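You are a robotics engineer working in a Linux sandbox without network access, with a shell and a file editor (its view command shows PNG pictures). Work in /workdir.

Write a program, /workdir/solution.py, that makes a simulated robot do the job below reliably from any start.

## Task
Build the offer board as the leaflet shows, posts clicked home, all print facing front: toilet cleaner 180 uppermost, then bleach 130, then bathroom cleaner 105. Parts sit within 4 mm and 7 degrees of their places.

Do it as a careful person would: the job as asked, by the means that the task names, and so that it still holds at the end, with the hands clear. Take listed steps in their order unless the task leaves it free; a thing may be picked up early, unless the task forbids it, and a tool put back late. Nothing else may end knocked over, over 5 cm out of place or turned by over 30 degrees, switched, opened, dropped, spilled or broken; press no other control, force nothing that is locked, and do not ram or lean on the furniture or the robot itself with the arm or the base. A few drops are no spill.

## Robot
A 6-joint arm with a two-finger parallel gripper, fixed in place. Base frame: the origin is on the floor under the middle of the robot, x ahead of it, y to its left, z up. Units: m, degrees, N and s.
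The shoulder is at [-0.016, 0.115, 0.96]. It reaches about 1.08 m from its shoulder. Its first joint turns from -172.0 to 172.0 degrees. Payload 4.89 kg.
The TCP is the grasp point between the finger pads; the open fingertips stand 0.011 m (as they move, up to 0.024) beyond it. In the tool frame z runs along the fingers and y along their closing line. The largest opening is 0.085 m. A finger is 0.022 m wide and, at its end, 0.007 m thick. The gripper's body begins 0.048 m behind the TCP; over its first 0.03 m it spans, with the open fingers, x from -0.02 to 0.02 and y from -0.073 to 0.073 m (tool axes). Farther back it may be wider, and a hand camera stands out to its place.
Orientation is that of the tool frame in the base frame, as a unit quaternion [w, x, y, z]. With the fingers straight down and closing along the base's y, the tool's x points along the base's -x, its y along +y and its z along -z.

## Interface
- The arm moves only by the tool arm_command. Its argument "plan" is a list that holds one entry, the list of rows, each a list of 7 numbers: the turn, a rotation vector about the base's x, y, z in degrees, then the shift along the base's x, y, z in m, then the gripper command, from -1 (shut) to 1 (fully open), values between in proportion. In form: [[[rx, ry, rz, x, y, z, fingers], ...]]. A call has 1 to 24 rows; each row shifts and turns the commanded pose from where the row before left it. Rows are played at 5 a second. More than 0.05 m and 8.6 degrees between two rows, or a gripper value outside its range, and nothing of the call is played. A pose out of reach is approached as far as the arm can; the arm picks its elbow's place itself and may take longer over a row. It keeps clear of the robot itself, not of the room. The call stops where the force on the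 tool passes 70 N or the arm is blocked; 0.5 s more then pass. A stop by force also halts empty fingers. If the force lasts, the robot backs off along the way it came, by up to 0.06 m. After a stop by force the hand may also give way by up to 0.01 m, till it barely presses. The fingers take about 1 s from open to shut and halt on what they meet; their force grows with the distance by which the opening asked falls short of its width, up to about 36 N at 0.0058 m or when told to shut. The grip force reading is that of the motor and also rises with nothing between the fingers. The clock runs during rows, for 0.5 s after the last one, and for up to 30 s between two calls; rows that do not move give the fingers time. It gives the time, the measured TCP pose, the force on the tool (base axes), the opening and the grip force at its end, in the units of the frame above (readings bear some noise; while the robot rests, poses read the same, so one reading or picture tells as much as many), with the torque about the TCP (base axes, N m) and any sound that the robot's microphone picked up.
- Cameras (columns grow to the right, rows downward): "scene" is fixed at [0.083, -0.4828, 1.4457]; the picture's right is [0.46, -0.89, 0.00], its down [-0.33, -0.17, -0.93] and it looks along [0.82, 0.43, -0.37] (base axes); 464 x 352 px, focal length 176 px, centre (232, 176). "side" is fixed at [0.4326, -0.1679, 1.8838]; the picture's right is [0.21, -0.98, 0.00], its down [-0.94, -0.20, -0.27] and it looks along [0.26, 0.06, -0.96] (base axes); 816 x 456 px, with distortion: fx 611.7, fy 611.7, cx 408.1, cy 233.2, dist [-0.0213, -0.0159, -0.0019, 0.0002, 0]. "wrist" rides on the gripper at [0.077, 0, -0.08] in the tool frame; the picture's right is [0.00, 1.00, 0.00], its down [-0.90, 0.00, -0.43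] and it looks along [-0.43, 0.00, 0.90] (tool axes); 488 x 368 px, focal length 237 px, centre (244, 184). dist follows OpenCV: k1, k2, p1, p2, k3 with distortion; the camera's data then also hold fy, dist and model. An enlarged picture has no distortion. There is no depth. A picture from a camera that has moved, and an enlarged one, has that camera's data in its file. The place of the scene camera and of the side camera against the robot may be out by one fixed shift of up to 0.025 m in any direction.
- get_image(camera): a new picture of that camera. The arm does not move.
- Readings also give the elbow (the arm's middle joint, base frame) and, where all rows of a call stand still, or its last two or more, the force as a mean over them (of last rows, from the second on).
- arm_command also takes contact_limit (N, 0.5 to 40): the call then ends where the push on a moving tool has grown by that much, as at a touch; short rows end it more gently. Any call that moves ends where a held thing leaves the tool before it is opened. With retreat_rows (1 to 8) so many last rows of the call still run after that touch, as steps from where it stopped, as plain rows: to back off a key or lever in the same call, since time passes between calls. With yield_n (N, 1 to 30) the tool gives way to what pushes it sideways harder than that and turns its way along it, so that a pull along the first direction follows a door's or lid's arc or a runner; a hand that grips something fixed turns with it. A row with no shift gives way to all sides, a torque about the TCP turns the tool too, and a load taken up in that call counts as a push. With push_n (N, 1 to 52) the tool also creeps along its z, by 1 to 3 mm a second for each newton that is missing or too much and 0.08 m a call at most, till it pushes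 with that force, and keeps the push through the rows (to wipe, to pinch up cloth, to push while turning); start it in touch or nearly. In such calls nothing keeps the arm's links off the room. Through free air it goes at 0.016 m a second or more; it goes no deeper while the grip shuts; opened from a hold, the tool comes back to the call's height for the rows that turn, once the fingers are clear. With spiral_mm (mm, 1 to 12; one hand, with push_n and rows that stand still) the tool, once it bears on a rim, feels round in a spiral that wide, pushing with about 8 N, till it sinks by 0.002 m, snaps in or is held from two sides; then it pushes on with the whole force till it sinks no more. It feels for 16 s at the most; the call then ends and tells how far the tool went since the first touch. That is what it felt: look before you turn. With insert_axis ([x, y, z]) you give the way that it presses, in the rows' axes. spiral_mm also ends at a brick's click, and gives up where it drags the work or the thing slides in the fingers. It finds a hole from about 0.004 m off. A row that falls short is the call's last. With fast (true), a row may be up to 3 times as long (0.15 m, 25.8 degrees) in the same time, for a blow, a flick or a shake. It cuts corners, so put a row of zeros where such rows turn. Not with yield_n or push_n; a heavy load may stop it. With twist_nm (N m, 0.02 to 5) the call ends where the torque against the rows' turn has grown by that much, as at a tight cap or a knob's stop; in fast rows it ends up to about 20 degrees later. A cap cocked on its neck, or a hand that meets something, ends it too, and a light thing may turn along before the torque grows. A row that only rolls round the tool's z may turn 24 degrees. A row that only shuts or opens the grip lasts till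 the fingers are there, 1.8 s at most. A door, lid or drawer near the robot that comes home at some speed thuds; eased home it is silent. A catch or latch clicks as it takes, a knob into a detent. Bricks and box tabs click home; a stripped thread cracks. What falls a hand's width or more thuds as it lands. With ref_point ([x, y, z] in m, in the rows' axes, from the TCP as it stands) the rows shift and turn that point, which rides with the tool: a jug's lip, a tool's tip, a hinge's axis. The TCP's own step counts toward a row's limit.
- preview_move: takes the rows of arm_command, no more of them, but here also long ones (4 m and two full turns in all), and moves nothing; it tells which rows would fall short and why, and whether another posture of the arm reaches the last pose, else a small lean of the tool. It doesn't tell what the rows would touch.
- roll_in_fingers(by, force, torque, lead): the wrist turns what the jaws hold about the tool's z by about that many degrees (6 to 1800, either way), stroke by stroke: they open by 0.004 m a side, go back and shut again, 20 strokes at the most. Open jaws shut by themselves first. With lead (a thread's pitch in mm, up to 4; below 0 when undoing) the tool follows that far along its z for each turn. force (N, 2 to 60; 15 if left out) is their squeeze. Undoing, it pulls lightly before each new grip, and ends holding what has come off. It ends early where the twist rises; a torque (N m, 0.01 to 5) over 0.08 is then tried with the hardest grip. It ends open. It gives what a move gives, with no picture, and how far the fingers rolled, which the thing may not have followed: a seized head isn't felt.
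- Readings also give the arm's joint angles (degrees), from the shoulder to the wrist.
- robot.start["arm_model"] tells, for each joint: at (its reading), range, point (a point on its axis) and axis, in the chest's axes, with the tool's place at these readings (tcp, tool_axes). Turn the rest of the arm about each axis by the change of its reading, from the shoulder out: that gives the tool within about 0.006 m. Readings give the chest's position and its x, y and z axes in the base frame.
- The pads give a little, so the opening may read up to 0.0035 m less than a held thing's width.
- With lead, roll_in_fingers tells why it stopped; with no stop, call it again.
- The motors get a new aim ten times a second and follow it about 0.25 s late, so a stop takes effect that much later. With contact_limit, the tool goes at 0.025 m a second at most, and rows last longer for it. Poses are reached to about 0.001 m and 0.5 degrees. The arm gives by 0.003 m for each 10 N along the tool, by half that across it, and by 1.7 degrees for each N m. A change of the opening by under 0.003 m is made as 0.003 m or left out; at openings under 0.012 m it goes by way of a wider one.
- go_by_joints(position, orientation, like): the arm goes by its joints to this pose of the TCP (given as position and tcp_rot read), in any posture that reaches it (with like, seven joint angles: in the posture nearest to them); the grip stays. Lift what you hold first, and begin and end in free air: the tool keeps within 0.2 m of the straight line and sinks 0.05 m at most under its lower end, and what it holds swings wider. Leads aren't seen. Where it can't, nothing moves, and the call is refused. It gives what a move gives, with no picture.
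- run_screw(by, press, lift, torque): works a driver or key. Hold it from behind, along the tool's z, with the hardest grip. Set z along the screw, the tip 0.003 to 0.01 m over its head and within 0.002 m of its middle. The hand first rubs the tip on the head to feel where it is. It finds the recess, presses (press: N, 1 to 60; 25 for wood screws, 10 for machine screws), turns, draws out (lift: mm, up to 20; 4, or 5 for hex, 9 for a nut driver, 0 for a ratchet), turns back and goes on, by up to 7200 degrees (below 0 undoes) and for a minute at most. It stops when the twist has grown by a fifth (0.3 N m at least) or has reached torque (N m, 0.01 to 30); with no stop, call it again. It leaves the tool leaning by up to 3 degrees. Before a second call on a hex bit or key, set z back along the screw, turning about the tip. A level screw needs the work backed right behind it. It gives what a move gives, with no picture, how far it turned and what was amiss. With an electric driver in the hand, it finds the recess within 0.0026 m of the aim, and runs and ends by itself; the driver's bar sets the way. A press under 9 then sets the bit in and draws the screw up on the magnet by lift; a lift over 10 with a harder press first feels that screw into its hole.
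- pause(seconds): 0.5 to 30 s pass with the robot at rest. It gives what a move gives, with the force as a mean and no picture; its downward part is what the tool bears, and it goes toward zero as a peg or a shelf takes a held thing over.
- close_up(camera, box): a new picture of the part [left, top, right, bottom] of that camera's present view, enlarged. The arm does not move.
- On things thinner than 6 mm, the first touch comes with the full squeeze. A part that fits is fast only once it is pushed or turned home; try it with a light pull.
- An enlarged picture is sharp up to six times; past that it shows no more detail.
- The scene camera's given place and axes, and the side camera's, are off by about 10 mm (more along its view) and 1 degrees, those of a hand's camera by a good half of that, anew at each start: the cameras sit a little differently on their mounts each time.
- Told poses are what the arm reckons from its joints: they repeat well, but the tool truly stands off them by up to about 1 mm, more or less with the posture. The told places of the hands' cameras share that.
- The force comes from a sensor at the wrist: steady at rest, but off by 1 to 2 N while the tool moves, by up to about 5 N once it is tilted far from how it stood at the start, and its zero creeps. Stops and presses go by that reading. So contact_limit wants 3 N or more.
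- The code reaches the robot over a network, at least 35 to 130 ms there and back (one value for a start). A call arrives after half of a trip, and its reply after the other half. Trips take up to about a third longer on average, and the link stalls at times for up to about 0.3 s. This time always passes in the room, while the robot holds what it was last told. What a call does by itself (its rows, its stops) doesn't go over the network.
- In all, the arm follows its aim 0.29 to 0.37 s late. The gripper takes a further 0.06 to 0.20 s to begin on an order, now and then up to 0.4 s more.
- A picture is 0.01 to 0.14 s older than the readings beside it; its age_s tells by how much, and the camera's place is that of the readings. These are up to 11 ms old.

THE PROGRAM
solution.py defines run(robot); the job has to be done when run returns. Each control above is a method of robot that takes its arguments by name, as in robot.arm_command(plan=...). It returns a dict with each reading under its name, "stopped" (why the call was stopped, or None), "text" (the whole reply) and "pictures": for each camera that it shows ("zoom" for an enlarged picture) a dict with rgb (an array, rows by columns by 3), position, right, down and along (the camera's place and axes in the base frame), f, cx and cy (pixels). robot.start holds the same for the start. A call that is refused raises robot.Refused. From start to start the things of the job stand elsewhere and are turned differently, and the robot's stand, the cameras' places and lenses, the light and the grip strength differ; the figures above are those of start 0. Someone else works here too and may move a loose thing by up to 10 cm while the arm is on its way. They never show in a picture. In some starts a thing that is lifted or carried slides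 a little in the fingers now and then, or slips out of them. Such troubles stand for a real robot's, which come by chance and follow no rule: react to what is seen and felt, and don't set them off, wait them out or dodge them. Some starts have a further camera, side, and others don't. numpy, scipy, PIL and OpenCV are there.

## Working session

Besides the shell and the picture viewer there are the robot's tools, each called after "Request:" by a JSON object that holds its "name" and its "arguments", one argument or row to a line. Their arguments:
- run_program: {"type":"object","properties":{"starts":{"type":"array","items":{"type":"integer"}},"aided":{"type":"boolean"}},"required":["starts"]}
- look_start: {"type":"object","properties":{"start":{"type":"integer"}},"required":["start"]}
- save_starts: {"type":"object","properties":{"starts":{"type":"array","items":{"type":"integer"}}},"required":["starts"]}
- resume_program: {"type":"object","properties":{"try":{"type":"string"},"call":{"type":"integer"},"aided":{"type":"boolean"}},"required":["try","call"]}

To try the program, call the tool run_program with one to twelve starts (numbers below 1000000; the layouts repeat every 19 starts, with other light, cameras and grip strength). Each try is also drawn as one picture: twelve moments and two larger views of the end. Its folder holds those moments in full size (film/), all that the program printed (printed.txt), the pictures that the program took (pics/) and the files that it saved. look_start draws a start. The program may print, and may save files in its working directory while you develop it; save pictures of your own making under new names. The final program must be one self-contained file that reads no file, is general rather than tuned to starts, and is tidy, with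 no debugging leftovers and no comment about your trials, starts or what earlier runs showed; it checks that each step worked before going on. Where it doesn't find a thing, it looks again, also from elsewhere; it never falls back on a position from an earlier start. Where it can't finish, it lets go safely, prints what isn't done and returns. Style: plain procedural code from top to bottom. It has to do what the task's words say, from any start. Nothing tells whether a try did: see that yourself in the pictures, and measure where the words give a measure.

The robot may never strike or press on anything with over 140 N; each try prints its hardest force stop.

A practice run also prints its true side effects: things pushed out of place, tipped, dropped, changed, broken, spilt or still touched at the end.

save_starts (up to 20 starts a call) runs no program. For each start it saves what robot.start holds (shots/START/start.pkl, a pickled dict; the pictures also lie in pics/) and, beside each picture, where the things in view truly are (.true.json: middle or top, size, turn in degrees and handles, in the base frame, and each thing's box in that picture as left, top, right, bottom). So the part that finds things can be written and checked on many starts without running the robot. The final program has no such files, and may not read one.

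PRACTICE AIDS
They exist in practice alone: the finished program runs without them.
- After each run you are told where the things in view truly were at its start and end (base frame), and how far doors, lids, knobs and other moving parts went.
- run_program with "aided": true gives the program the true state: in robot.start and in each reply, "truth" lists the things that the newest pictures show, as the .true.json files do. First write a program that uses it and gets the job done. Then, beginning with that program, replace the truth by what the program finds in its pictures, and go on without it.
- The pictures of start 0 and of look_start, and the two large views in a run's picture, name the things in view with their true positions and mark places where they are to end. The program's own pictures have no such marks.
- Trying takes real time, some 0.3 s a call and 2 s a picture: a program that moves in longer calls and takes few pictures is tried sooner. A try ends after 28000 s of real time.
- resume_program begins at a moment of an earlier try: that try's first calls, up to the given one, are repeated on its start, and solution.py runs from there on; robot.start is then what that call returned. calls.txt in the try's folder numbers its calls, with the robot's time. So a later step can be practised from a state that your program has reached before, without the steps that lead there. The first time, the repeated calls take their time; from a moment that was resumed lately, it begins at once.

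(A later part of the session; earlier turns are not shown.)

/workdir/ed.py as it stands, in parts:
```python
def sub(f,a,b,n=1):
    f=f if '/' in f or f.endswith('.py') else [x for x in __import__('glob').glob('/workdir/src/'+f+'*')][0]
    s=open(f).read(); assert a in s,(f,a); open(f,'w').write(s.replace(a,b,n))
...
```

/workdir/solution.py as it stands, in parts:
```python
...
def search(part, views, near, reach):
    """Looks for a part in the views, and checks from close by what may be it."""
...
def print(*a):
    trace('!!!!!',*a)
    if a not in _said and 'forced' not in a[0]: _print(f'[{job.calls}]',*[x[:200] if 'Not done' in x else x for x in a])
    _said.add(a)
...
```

```bash
cd /workdir && cat src/70_handle.py
```

```text
# ---------------------------------------------------------------- taking and fitting one part

# Sideways offsets (mm) that are tried in turn when a part does not go in.
SEARCH = [(0, 0), (0, 0), (1.4, 0), (-1.4, 0), (0, 1.8), (0, -1.8), (2.8, 0), (-2.8, 0), (1.4, 1.8), (-1.4, -1.8)]
FROM_ABOVE = [turn()] + [turn(x=lean) @ turn(z=yaw) for lean in (0, -15, -30) for yaw in (90, -90)]
FROM_THE_FRONT = [turn(y=-pitch) for pitch in (40, 35, 30, 25)]


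def confirm_before_grip(part):
    """Corrects the part's pose by a look from just over it; it must not have been moved."""
    view = snap(points_of(part, part.pose), 0.025)
    inks = [unexplained(part, view)]
    fit = rated_fit(part, part.pose, [view], inks, (2, 2, 0.5, 0.3, 0.3, 1.5))
    other = rated_fit(part, part.pose, [view], inks, (12, 12, 0.5, 0.3, 0.3, 4))
    trace("before grip", fit.support, fit.contrast, fit.score, inverse(part.pose) @ fit.pose, "other", other.score, inverse(part.pose) @ other.pose)
    keep("before", part, [view])
    moved = distance(other.pose, fit.pose) > 0.003 and other.score > 1.25 * fit.score + 1
    if not fit.good or moved or distance(fit.pose, part.pose) > 0.005:
        raise Setback("it is no longer where it was")
    part.pose = resting(part, fit.pose)


def fit_in_hand(view, depths=np.arange(0, 0.025, 0.003), benefit=0.1):
    """A fit of the held part, and whether it has slid down by one of the depths or turned in the fingers."""
    part, pose, things = job.held, view.tool @ job.in_hand, solids()
    pivot = view.tool @ shift(z=fingertip(job.opening) - 0.007)
    firm = fit_shape(part.shape, pose, [view], (0.6, 0.6, 0.8, 0.4, 0.7, 0.4), things, pivot)
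    seeds = [shift(z=-sunk) @ pivot @ turn(y=swung) @ inverse(pivot) @ pose
             for sunk, swung in product(depths, (0, 4, -4, 9, -9))]
    fits = [fit_shape(part.shape, seed, [view], (0.7, 0.6, 1.2, 0.4, 1.8, 0.4), things, pivot) for seed in seeds]
    slid = max(fits, key=lambda fit: fit.support * min(fit.weight / max(firm.weight, 1), 1) ** 0.5
               - 0.01 * angle(fit.pose, pose))
    best = slid if slid.support > firm.support + benefit else firm
    trace("in hand", firm.support, firm.evidence, inverse(pose) @ firm.pose, "SLID" if best is slid else "", slid.support, slid.evidence, inverse(pose) @ slid.pose)
    keep("hand", part, [view])
    if best.support < 0.3:
        raise Setback("it does not show in the fingers as expected")
    return best, best is slid


def measure_in_hand(view, *options):
    """Corrects how the held part sits in the fingers. True if it has slid."""
    fit, slid = fit_in_hand(view, *options)
    job.in_hand = inverse(view.tool) @ fit.pose
    return slid


def pick(part, move):
    """Takes the part and lifts it. If it is not in the fingers as planned, it is put back."""
    grip, job.move, job.asked_opening = move.grip, move, move.opening
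    travel(part.pose @ grip.tool @ shift(z=-STANDOFF))
    confirm_before_grip(part)
    tool = part.pose @ grip.tool
    feel_to(tool @ inverse(job.tool) @ job.aim, 6)
    set_fingers(0.0)
    trace("gripped", job.opening, job.force, inverse(tool) @ job.tool)
    if not max(grip.width - 0.004, 0.002) < job.opening < grip.width + 0.003:
        set_fingers(move.opening)
        raise Setback("the fingers did not close on it as expected")
    job.in_hand = shift(*(inverse(job.tool) @ tool)[:3, 3] * (1, 0, 1)) @ inverse(grip.tool)
    job.held, part.clicked, taken_at = part, False, job.aim
    get_clear(LIFT)
    if part.kind in ("panel", "header"):
        try:
            fit_in_hand(snap(points_of(part, job.tool @ job.in_hand), 0.02))
        except Setback:
            play(line(job.aim, taken_at, 0.005), contact_limit=4)
            let_go()
            raise


def measure_parent(parent, view):
    """Corrects the pose of what the held part goes into."""
    blockers = joined(solids(parent), placed(view.tool @ job.in_hand, job.held.shape.boxes))
    fit = fit_shape(parent.shape, parent.pose, [view], (1, 1, 0.3, 0.15, 0.15, 0.3), blockers)
    trace("parent", fit.support, fit.evidence, inverse(parent.pose) @ fit.pose)
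    if fit.support > 0.4:
        move_part(parent, fit.pose)


def settle(pose):
    """Brings the held part to the pose, from a little above, again till its foot is right."""
    target = pose @ inverse(job.in_hand)
    if angle(job.tool, target) > 0.45:
        aim = target @ inverse(job.tool) @ job.aim
    else:
        aim = shift(*(pose - job.tool @ job.in_hand)[:3, 3]) @ job.aim
    for _ in range(4):
        above = shift(z=0.005) @ aim
        if not play(line(job.aim, above, 0.005) + line(above, aim, 0.003), rest=2, contact_limit=5):
            return
        miss = (pose - job.tool @ job.in_hand)[:3, 3]
        trace("settle", miss * 1000, turn_between(job.tool, target))
        if np.linalg.norm(miss[:2]) < 0.0005:
            return
        aim = shift(*0.8 * miss) @ aim


def height_over(goal):
    return (job.tool @ job.in_hand)[2, 3] - goal[2, 3]


def press(force, free, till_click=False):
    """Pushes down in short steps, giving way sideways. True at that force, False if the hand sinks instead."""
    start = job.tool[2, 3]
    for _ in range(18):
        load = job.force - free
        if load[2] > force or (till_click and job.clicked):
            return True
        if start - job.tool[2, 3] > 0.004:
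            break
        aside = np.clip(0.00012 * load[:2] * (np.abs(load[:2]) > 2), -0.001, 0.001)
        play([shift(*aside, -0.002) @ job.aim], rest=2)
        trace("press", (job.tool[2, 3] - start) * 1000, job.force - free)
    return False


def ease_off():
    """Takes the push off without lifting the hand."""
    play(line(job.aim, shift(z=max(job.tool[2, 3] - job.aim[2, 3], 0)) @ job.aim, 0.004), rest=2)


def lower(goal, near_enough):
    """Lowers the held part till it bears. True if it got near enough to the goal's height."""
    free = job.force
    for _ in range(6):
        play(line(job.aim, shift(z=-height_over(goal) - 0.004) @ job.aim, 0.004), contact_limit=4)
        stopped_at = height_over(goal)
        trace("down", inverse(goal) @ job.tool @ job.in_hand, job.force - free)
        bears = press(2.5 if stopped_at < near_enough else 8, free)
        if height_over(goal) < (near_enough if bears else -0.002) or height_over(goal) > stopped_at - 0.001:
            break
    ease_off()
    return height_over(goal) < near_enough


def let_go(way=()):
    """Opens the fingers a little, takes them through these tool poses and draws them back."""
    part, job.held = job.held, None
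    part.pose, part.sure = job.tool @ job.in_hand, False
    set_fingers(release_opening(job.move.grip))
    for tool in way:
        play(line(job.aim, tool @ inverse(job.tool) @ job.aim, 0.005), rest=1, contact_limit=8)
    feel_to(drawn_back(job.aim, STANDOFF), 8)


def grip_in_hand():
    return SimpleNamespace(tool=inverse(job.in_hand), width=job.move.grip.width)


def held_view(place):
    mouth = apply(pose_of(place), place.entry * UP)
    return snap(np.r_[points_of(job.held, job.tool @ job.in_hand), [mouth]], 0.02)


def beside(goal, x, y, z):
    """The pose moved along its own level axes and upward."""
    heading = turn(z=np.degrees(np.arctan2(goal[1, 0], goal[0, 0])))
    return shift(*apply(heading, (x, y, z))) @ goal


def feel_rim(place):
    """Stands the held part on the rim of its seat, which tells how low it hangs in the fingers."""
    rim = beside(pose_of(place), -0.005, 0, place.entry)
    feel_to(shift(z=0.022 - height_over(rim)) @ job.aim, 25)
    settle(shift(z=0.022) @ rim)
    lower(rim, 0.03)
    trace("rim", height_over(rim) * 1000)
    job.in_hand = inverse(job.tool) @ shift(z=-height_over(rim)) @ job.tool @ job.in_hand
    measure_in_hand(held_view(place), (-0.002, 0, 0.002), 0.06)


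def put(part, place):
    """Carries the held part over the place, lines it up, lowers it in and lets go."""
    travel(shift(z=place.entry + HOVER) @ pose_of(place) @ inverse(job.in_hand))
    view = held_view(place)
    doubtful = measure_in_hand(view)
    if place.parent:
        measure_parent(place.parent, view)
    goal = shift(z=fall_at(place, grip_in_hand())) @ pose_of(place)
    near_enough = np.clip(place.entry - 0.0025, 0.0045, 0.006) if place.entry else 0.02
    for x, y in np.array(SEARCH) / 1000:
        if doubtful and 0 < place.entry < 0.02:
            feel_rim(place)
        settle(beside(goal, x, y, place.entry + 0.004))
        if lower(goal, near_enough):
            break
        doubtful = True
        if not 0 < place.entry < 0.02:
            measure_in_hand(held_view(place))
    else:
        raise Setback("it does not go in")
    trace("seated", inverse(goal) @ job.tool @ job.in_hand)
    let_go(tipping_way(place, job.move.grip) if place.aslant else ())


def touching(point, way, turns):
    """The roomiest tool pose, turned in one of these ways, at which the shut fingers touch the point."""
    tools = []
    for axes in (levelled(job.base.pose) @ one @ DOWNWARD for one in turns):
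        pads = corners(placed(axes, hand_boxes(0)[:2])).reshape(-1, 3)
        foremost = pads[pads @ way > (pads @ way).max() - 0.0005].mean(0)
        tools.append(shift(*(point - foremost)) @ axes)
    return max(tools, key=lambda tool: min(clearance([tool, shift(*-HOVER * way) @ tool], hand_boxes(0)[4:], obstacles()), 0.012))


def push_home(part):
    """Pushes a part down its guides with the shut fingers, a post till it clicks."""
    job.asked_opening, job.clicked = 0.0, False
    tool = touching(apply(part.pose, corners(part.shape.boxes)[..., 2].max() * UP), -UP, FROM_ABOVE)
    job.in_hand = inverse(tool) @ part.pose
    travel(shift(z=0.025) @ tool)
    play([], rest=2)
    free = job.force
    lower(goal_of(part), 0.003)
    if part.kind == "post":
        press(58, free, till_click=True)
        part.clicked = job.clicked or height_over(goal_of(part)) < 0.0005
    part.pose, part.sure = shift(z=(job.tool @ job.in_hand - part.pose)[2, 3]) @ part.pose, False
    trace("pushed", job.clicked, height_over(goal_of(part)) * 1000)
    play(line(job.aim, shift(z=0.04) @ job.tool, 0.008), rest=1)


def room_on_floor(part, pose):
    """The gap between a loose part at this pose and what stands beside it; -1 if it would leave the tray."""
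    things, points = obstacles(part), points_of(part, part.pose)
    walls = things[corners(things)[..., 2].max(1) > points[:, 2].min() + 0.003]
    x, y, _ = apply(inverse(job.tray), [middle_of(part, part.pose), middle_of(part, pose)]).T
    now, then = np.maximum(-0.205 - x, np.abs(y) - 0.33)
    return gap(placed(pose, part.shape.boxes), walls, 0.05) if then < max(now + 0.001, 0) else -1.0


def first_free_stroke(part, tools, ways):
    """One of the tool poses and the first of the ways along which the shut fingers can go from it; else None."""
    for way, tool in product(ways, tools):
        if room_along([shift(z=HOVER) @ tool, tool, shift(*way) @ tool], hand_boxes(0), obstacles(part), 0.01) > 0.002:
            return tool, way
    return None


def is_face_down(part):
    return part.kind == "panel" and part.pose[2, 0] > 0.5


def rolled_up(pose):
    """Where a face-down panel stands when it has been rolled over its ledge."""
    return levelled(pose @ shift(x=-0.028)) @ shift(x=0.028)


def rolling_stroke(part):
    """The stroke that rolls a face-down panel onto its foot, by the upper edge of that foot; else None."""
    if not is_face_down(part) or room_on_floor(part, rolled_up(part.pose)) < -0.003:
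        return None
    slant = inverse(levelled(job.base.pose)) @ levelled(part.pose)
    slant[:3, 3] = 0
    turns = [slant @ turn(y=-15) @ turn(z=yaw) for yaw in (0, 180)]
    tools = [touching(apply(part.pose, (0.002, y, 0.004)), -UP, turns) for y in (0, 0.025, -0.025)]
    return first_free_stroke(part, tools, [length * levelled(part.pose)[:3, 0] for length in (0.06, 0.05, 0.04)])


def freeing_stroke(part):
    """A stroke that drags a part by its top to more room, out of a spot where it can't be gripped or rolled."""
    least, options = min(room_on_floor(part, part.pose), 0.003) - 0.001, []
    for yaw in range(0, 360, 30):
        for length in np.arange(0.015, 0.11, 0.015):
            way = apply(turn(z=yaw), length * X)
            room = room_on_floor(part, shift(*way) @ part.pose)
            if room < least:
                break
            if is_face_down(part):
                room = min(room + 0.015, room_on_floor(part, shift(*way) @ rolled_up(part.pose)))
            options.append((room - 0.05 * abs(length - 0.04) + 0.005 * job.random.random(), way))
    points = points_of(part, part.pose)
    top = points[points[:, 2] > points[:, 2].max() - 0.003]
    tools = [touching(point, -UP, FROM_ABOVE + FROM_THE_FRONT[1::2] + [turn(y=20)])
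             for point in (top.mean(0), *(0.3 * top.mean(0) + 0.7 * top[:4]))]
    return first_free_stroke(part, tools, [way for _, way in sorted(options, key=lambda option: -option[0])])


def drag(part, tool, way):
    """Presses the shut fingers on a loose part and draws them along the way."""
    job.asked_opening = 0.0
    trace("drag", part, inverse(job.tray) @ tool, way * 1000)
    travel(shift(z=HOVER) @ tool)
    play(line(job.aim, shift(z=-0.004) @ tool, 0.003), contact_limit=3)
    trace("touched", (job.tool - tool)[:3, 3] * 1000, job.force)
    steps = line(job.aim, shift(*way) @ job.aim, np.linalg.norm(way) / 20)
    play([job.aim] * 4 + steps, push_n=8, insert_axis=(-UP).tolist())
    trace("dragged", (job.tool - tool)[:3, 3] * 1000, job.force)
    job.aim, part.pose, part.sure = job.tool, shift(*way / 2) @ part.pose, False
    play(line(job.aim, shift(*way / 5 + STANDOFF * UP) @ job.aim, 0.005), rest=1, contact_limit=15)


def confirm_after_release(part):
    """Measures the part by a look from where the hand has drawn back to."""
    view = snap(points_of(part, part.pose), 0.015)
    lean = 3 if part.kind in ("tile", "star") else 0.5
    fit = rated_fit(part, part.pose, [view], [unexplained(part, view)], (0.7, 1.2, 1, 0.5, lean, 0.7), part.pose)
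    trace("left", fit.support, fit.contrast, inverse(goal_of(part)) @ fit.pose)
    keep("left", part, [view])
    if fit.good or fit.support > 0.6:
        part.pose, part.sure = fit.pose, True


def misfit(part):
    """How far the part is from its seat: sideways and upward (m), and turned (degrees)."""
    goal = min((part.parent.pose @ seat for seat in seats_of(part)), key=lambda goal: angle(goal, part.pose))
    off = middle_of(part, part.pose) - middle_of(part, goal) if part.kind == "star" else (part.pose - goal)[:3, 3]
    return np.linalg.norm(off[:2]), off[2], angle(goal, part.pose)


def is_seated(part):
    aside, high, turned = misfit(part)
    near = aside < 0.0033 and abs(high) < 0.0028 and turned < (12 if part.digit else 5)
    return near and (part.clicked or part.kind != "post")


def is_stuck_in_guides(part):
    aside, high, turned = misfit(part)
    return aside < 0.006 and turned < 12 and high < part.entry - 0.003 and (high > 0.002 or part.kind == "post")


def confirm_print(part):
    """Reads the front of a seated part, and turns its pose round if the print says so."""
    if part.kind in PRINT_FIELDS and go_to_view(middle_of(part, part.pose), 0, 50, 0.22):
        views = [snap(points_of(part, part.pose))]
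        trace("print", print_score(part, part.pose, views), lettering(print_field(part, part.pose, views)))
        keep("print", part, views)
        part.pose = right_way_round(part, part.pose, views, [])
        if shows_other_digit(part, part.pose, views):
            raise Setback("it shows another digit")
```

```bash
cd /workdir && cat src/75_figures.py src/80_main.py
```

```text
# ---------------------------------------------------------------- standing the figures and the star upright
# They can lean in their slots by more than is allowed, and jolts to the board make them do so.

LEAN_FORWARD, LEAN_BACK = -4.7, 5.0


def fitted(kind):
    return [part for part in job.parts if part.kind == kind and part.home]


def lean_of(part):
    """How far the part leans back, in degrees."""
    return np.degrees(np.arcsin(part.pose[:3, 2] @ job.base.pose[:3, 0]))


def leans(part):
    return part.home and not LEAN_FORWARD < lean_of(part) < LEAN_BACK


def measure_standing(parts):
    """Finds how parts stand in their slots, by slanting views from both sides."""
    seats, views = [goal_of(part) for part in parts], [[] for _ in parts]
    for yaw in (40, -40) if parts else ():
        if go_to_view(np.mean([middle_of(part, seat) for part, seat in zip(parts, seats)], 0), yaw, 60, 0.25):
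            for part, seat, pictures in zip(parts, seats, views):
                pictures.append(snap(points_of(part, seat)))
    for part, seat, pictures in zip(parts, seats, views):
        fits = [fit_shape(part.shape, seat @ turn(y=lean), pictures, (0.7, 1, 0.7, 0.3, 2, 0.5), solids(part), seat)
                for lean in (-8, -4, 0, 4, 7)]
        fit = max(fits, key=lambda fit: fit.support)
        keep("figure", part, pictures) if part is parts[-1] else None
        if fit.support > 0.35:
            part.pose = fit.pose
        else:
            lose(part, part.pose)
        trace("figure", fit.support, part)


def creep_to(tool):
    """Takes the hand the last millimetres to a pose, slowly and without overshooting."""
    for _ in range(6):
        miss = (tool - job.tool)[:3, 3]
        if np.linalg.norm(miss[:2]) < 0.0004:
            return
        play(line(job.aim, shift(*0.75 * miss) @ job.aim, 0.0004), rest=1)


def tip_back(part, lean):
    """Pushes against the front of a part with the shut fingers, till it leans back this far."""
    job.asked_opening, back = 0.0, job.base.pose[:3, 0]
    hinge = levelled(job.base.pose)
    hinge[:3, 3] = apply(part.pose, part.entry / 2 * UP)
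    spot = apply(hinge @ turn(y=lean), (-0.0026, 0, part.shape.middle[2] + 0.0085))
    tool = touching(spot, back, FROM_THE_FRONT)
    travel(shift(*-HOVER * back) @ tool)
    feel_to(shift(*-0.009 * back) @ tool, 5)
    creep_to(tool)
    trace("tipped", part.name, lean, (job.tool - tool)[:3, 3] * 1000)
    play(line(job.aim, shift(*-0.004 * back) @ job.aim, 0.0005))
    feel_to(shift(*-HOVER * back) @ tool, 10)


def room_beside(figure):
    """The side of a figure (1 is left) with more room for a finger, and how much is to spare there."""
    rooms = {1: 0.004, -1: 0.004}
    for other in fitted("tile"):
        aside = apply(inverse(figure.pose), other.pose[:3, 3])[1]
        if other.parent is figure.parent and 0 < abs(aside) < 0.045 and other is not figure:
            rooms[np.sign(aside)] = min(abs(aside) - 0.033, 0.0039)
    return max(rooms.items(), key=lambda room: room[1])


def drag_forward(figure):
    """Puts a finger against the side of a figure that leans back, and draws it forward."""
    job.asked_opening, (back, left) = 0.04, job.base.pose[:3, :2].T
    side, room = room_beside(figure)
    midway = apply(figure.pose, (0.0022, side * (0.02 + room / 2 + job.asked_opening / 2), 0.024))
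    tool = touching(midway, back, FROM_THE_FRONT[:3]) @ shift(z=fingertip(0) - fingertip(job.asked_opening))
    travel(shift(*-HOVER * back) @ tool)
    feel_to(shift(*-0.008 * back) @ tool, 5)
    for aside in (0, 0.0008, -0.0008):
        creep_to(shift(*(aside * left - 0.007 * back)) @ tool)
        free = job.force
        if play(line(job.aim, shift(*0.0075 * back) @ job.aim, 0.001), rest=1, contact_limit=3):
            if (job.force - free) @ back > -1.5:
                against = shift(*-side * (room / 2 + 0.003) * left) @ job.aim
                drawn = shift(*(-side * 0.001 * left - 0.012 * back)) @ against
                play(line(job.aim, against, 0.001) + [against] + line(against, drawn, 0.003), rest=1)
                break
        trace("blocked", figure.name, job.force - free)
    trace("dragged", figure.name, side, room * 1000)
    feel_to(shift(*-HOVER * back) @ tool, 10)


def stand_up(kind):
    """Rights the parts of a kind that lean too far. True if all stood well to begin with."""
    aims = {part.name: 1.3 for part in fitted(kind)}
    measure_standing(fitted(kind))
    for turn_number in range(12):
        # A finger beside a figure can upset its neighbours, so that comes first, from the middle out.
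        leaning = sorted(filter(leans, fitted(kind)), key=lambda part: (lean_of(part) < 0, part.seat[1, 3] != SLOT_Y[1]))
        if not leaning:
            return turn_number == 0
        tipped = [part for part in leaning if lean_of(part) < 0]
        for part in leaning:
            try:
                if lean_of(part) < 0:
                    tip_back(part, aims[part.name])
                elif part.digit:
                    drag_forward(part)
                else:
                    part.home = False
            except Setback as setback:
                print(f"{part.name}: {setback}")
                recover()
        measure_standing(fitted(kind))
        for part in filter(leans, tipped):
            aims[part.name] = np.clip(aims[part.name] - np.sign(lean_of(part)), -0.7, 4.3)
    return False


# ---------------------------------------------------------------- the job

ATTEMPTS = 20


def set_down(part):
    """Frees the hand of a part: at a halfway place if one serves, else on what is right below."""
    try:
        get_clear(0.01)
        places = open_places(part) + (standing_places(part) if job.move.place.final else [])
        costs = [placing_cost(place, grip_in_hand(), obstacles()) for place in places]
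        if min(costs, default=np.inf) < np.inf:
            put(part, places[np.argmin(costs)])
    except Setback as setback:
        print(f"{part.name}: {setback}")
    if job.held:
        play(line(job.aim, shift(z=job.tray[2, 3] + TRAY_TOP - job.aim[2, 3]) @ job.aim, 0.005), contact_limit=4)
        let_go()


def recover():
    """Brings the hand, empty, into free air after a setback."""
    job.aim = job.tool
    try:
        if job.held:
            set_down(job.held)
        get_clear(0.0)
    except Setback as setback:
        print(f"While drawing back: {setback}")


def carry(part, move):
    trace("move", part, move.cost, move.grip.tool, "to", "final" if move.place.final else inverse(job.tray) @ pose_of(move.place))
    pick(part, move)
    put(part, move.place)


def swap_with_twin(part):
    """Lets an equal loose part stand in for this one, if there is any."""
    twins = [other for other in known_parts(part) if not other.home and other.parent
             and (other.kind, other.colour, other.digit) == (part.kind, part.colour, part.digit)]
    for twin in twins[:1]:
        part.pose, part.sure, twin.pose, twin.sure = twin.pose, twin.sure, part.pose, part.sure
    return bool(twins)


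def advance(part, whim):
    """One step that brings a located part nearer to its seat."""
    if is_stuck_in_guides(part):
        push_home(part)
        confirm_after_release(part)
    elif move := next_move(part, whim):
        carry(part, move)
        if move.place.final:
            confirm_after_release(part)
    elif stroke := rolling_stroke(part):
        drag(part, *stroke)
    elif move := best_move(part, open_places(part), obstacles(part), whim + 2):
        carry(part, move)
    elif stroke := freeing_stroke(part):
        drag(part, *stroke)
    elif not swap_with_twin(part):
        raise Setback("there is no way to take hold of it")


def fit_part(part):
    """Brings one part to its seat, starting again after each setback. False if that fails."""
    job.wanted, setbacks = part, []
    for _ in range(ATTEMPTS):
        trace("=====", part)
        try:
            if not part.sure:
                locate(part)
            if is_seated(part):
                confirm_print(part)
            if is_seated(part):
                goal = goal_of(part)
                part.pose, part.home = goal @ shift(y=(inverse(goal) @ part.pose)[1, 3] * (part.kind == "panel")), True
                return True
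            advance(part, 0.5 * len(setbacks))
        except Setback as setback:
            print(f"{part.name}: {setback}")
            part.sure = False
            setbacks.append(setback)
            recover()
            if sum(isinstance(setback, Missing) for setback in setbacks) > 1:
                break
    return False


def clear_the_back():
    """Brings caps to the front that the finished board would put out of the hand's reach."""
    board = joined(*[placed(goal_of(p), p.shape.boxes) for p in job.parts if p.parent and p.kind != "cap"])
    for cap in [part for part in job.parts if part.kind == "cap"]:
        for attempt in range(4):
            try:
                locate(cap)
                places = open_places(cap)
                later = best_move(cap, places, joined(obstacles(cap), board))
                now = best_move(cap, places, obstacles(cap), 0.5 * attempt)
                if now and (not later or later.cost > now.cost + 2):
                    carry(cap, now)
                break
            except Setback as setback:
                print(f"{cap.name}: {setback}")
                cap.sure = False
                recover()


def prepare(robot):
    job.robot, job.held, job.wanted, job.clicked, job.refuted = robot, None, None, False, []
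    note(robot.start)
    job.aim, job.asked_opening = job.tool, FULL_OPENING
    picture = robot.start["pictures"]["wrist"]
    job.mount = job.told_mount = inverse(job.tool) @ camera_pose(picture)
    job.lens = as_view(picture)
    list_parts()


def build():
    """Fits the parts in their order and rights what leans; all that has come loose is fitted again."""
    kit = [part for part in job.parts if part.parent]
    for _ in range(5):
        for part in kit:
            checkpoint() if not part.home else None
            if not part.home and not fit_part(part):
                return
        checkpoint()
        stand_up("tile")
        untouched = stand_up("star")
        for star in fitted("star"):
            star.home = is_seated(star)
        if untouched and all(part.home and not leans(part) for part in kit):
            return


def run(robot):
    prepare(robot)
    try:
        survey()
        clear_the_back()
        build()
        go_to_view(apply(job.base.pose, (0, 0, 0.12)), 0, 55, 0.38)
    except Exception as error:  # Whatever went wrong, nothing may stay in the hand.
        print(f"Stopped: {error!r}")
        trace(_tb.format_exc())
        with suppress(robot.Refused):
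            recover()
    faults = [f"{part.name} is not in place" for part in job.parts if part.parent and not part.home]
    faults += [f"{part.name} leans" for part in job.parts if part.parent and leans(part)]
    print("Not done: " + ", ".join(faults) if faults else "The offer board is built.")
```

```bash
cd /workdir && cat dl.sh; ./dl.sh 052_start105 "inspected|move|!!!|drag|touched" | head -40
```

```text
#!/bin/bash
# short log of moves
grep -E "${2:-drag |dragged|inspected|move|!!!}" /workdir/runs/$1/log.txt | sed -E 's/ for the [a-z]+( cleaner)?//; s/ cleaner//; s/  */ /g; s/\[ /[/g; s/(drag|move) (.*) \[[^]]*\]\[[^]]*\] sure( err\[[^]]*\] tilt [0-9]+\/[0-9]+)?/\1/' | cut -c1-140
[273] inspected bathroom panel [-85. 267.6 7.4][0.4 -123.2 0.2] sure err[0. -1. -0.] tilt 123/124
[280] inspected bathroom panel [-85.1 267.4 7.5][0.4 -123.3 0.2] sure err[0. -1. -0.] tilt 123/124
[280] drag [-85. 267.4 32.8][-0.5 165. 0.1] [40. 0.2 0. ]
[282] touched [0.2 -0.1 0.5] [1. 0.3 0.9]
[283] dragged [39.9 0. -8.2] [0.3 0.5 0.7]
[291] inspected bathroom panel [-60.3 267. -22. ][-0. -0. -4.6] sure err[1. -1. 0.] tilt 0/0
[291] move 0.222 [0. 18. 48.9][-127.3 127.3 -0. ] to final
[310] !!!!! RESULT True bathroom panel [-0.1 -0.8 0.5][-0. -0. -0.] sure err[-0. -0. 1.] tilt 0/0
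```

```bash
cd /workdir && cp -r src /tmp/src_052 && cat > final.py <<'EOF'
import glob,re,ast,sys
text=''.join(open(f).read() for f in sorted(glob.glob('/workdir/src/*.py')))
lines=[l for l in text.split('\n') if not re.match(r'\s*(trace\(|keep\(|checkpoint\(\))',l)]
text='\n'.join(lines).rstrip()+'\n'
text=re.sub(r'\n+(# -{20,} [^\n]*)\n', r'\n\n\n\1\n', text)
open('/workdir/solution.py','w').write(text)
tree=ast.parse(text)
for i,l in enumerate(text.split('\n'),1):
    if len(l)>120: print('long',i,len(l),l.strip()[:70])
    if re.search(r'trace|checkpoint|_tb|truth|pickle|open\(',l): print('left',i,l)
loads={n.id for n in ast.walk(tree) if isinstance(n,ast.Name) and isinstance(n.ctx,ast.Load)}
for n in tree.body:
    names=[n.name] if isinstance(n,(ast.FunctionDef,ast.ClassDef)) else [t.id for t in ast.walk(n) if isinstance(t,ast.Name) and isinstance(t.ctx,ast.Store)] if isinstance(n,ast.Assign) else [a.asname or a.name for a in n.names] if isinstance(n,(ast.Import,ast.ImportFrom)) else []
    for x in names:
        if x not in loads and x not in('run','_'): print('unused',x)
    if isinstance(n,ast.FunctionDef):
        st={t.id for t in ast.walk(n) if isinstance(t,ast.Name) and isinstance(t.ctx,ast.Store)}|{a.arg for a in n.args.args}
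        ld={t.id for t in ast.walk(n) if isinstance(t,ast.Name) and isinstance(t.ctx,ast.Load)}
        for x in st-ld-{'_'}: print('unused local',n.name,x)
        tops={m.name for m in tree.body if isinstance(m,ast.FunctionDef)}
        for x in st&tops: print('shadows',n.name,x)
print(len(text.split('\n')),'lines')
EOF
python final.py; cat ed.py
```

```text
long 210 121 LOOKALIKES = {"post": FLIPS[:1], "cap": FLIPS[:1], "header": FLIPS[2:]
long 564 122 first, last = ([pose for a, b in zip(stops, stops[1:]) for pose in lin
long 756 124 steps = steps + np.linalg.solve(normal, ((pull * misses[:, :, None]).s
long 818 121 "yellow": (blue < -0.45) & (np.abs(red + 0.07) < 0.23), "teal": (red <
long 819 123 "blue": (blue > 0.25) & (red < 0), "dark": plain * np.clip(np.minimum(
long 1137 124 fits += [rated_fit(part, pose, views, inks, (2, 2, 2, 4, 4, 4)) for po
long 1175 126 return best_fit(TRAY_SHAPE, [first.pose @ shift(y=y) for y in np.arang
long 1356 121 + [((0, 0, z), Y, 0.026, cost) for z, cost in ((0.03, 2), (0.022, 2.1)
long 1463 122 if -0.195 < depths.min() and depths.max() < 0.13 and np.ptp(levels) < 
long 1490 121 return [place for lay in lays for place in free_spots(part, lay)[:2]] 
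long 1761 130 return max(tools, key=lambda tool: min(clearance([tool, shift(*-HOVER 
long 1978 121 leaning = sorted(filter(leans, fitted(kind)), key=lambda part: (lean_o
unused map_coordinates
shadows arm_frames swing
shadows clearance obstacles
shadows edge_points solids
shadows bevel_score fitted
shadows crowding beside
unused local put part
2145 lines
def sub(f,a,b,n=1):
    f=f if '/' in f or f.endswith('.py') else [x for x in __import__('glob').glob('/workdir/src/'+f+'*')][0]
    s=open(f).read(); assert a in s,(f,a); open(f,'w').write(s.replace(a,b,n))
def between(f,a,b,new):
    f=[x for x in __import__('glob').glob('/workdir/src/'+f+'*')][0]
    s=open(f).read(); i=s.index(a); j=s.index(b,i) if b else len(s); open(f,'w').write(s[:i]+new+s[j:])
```

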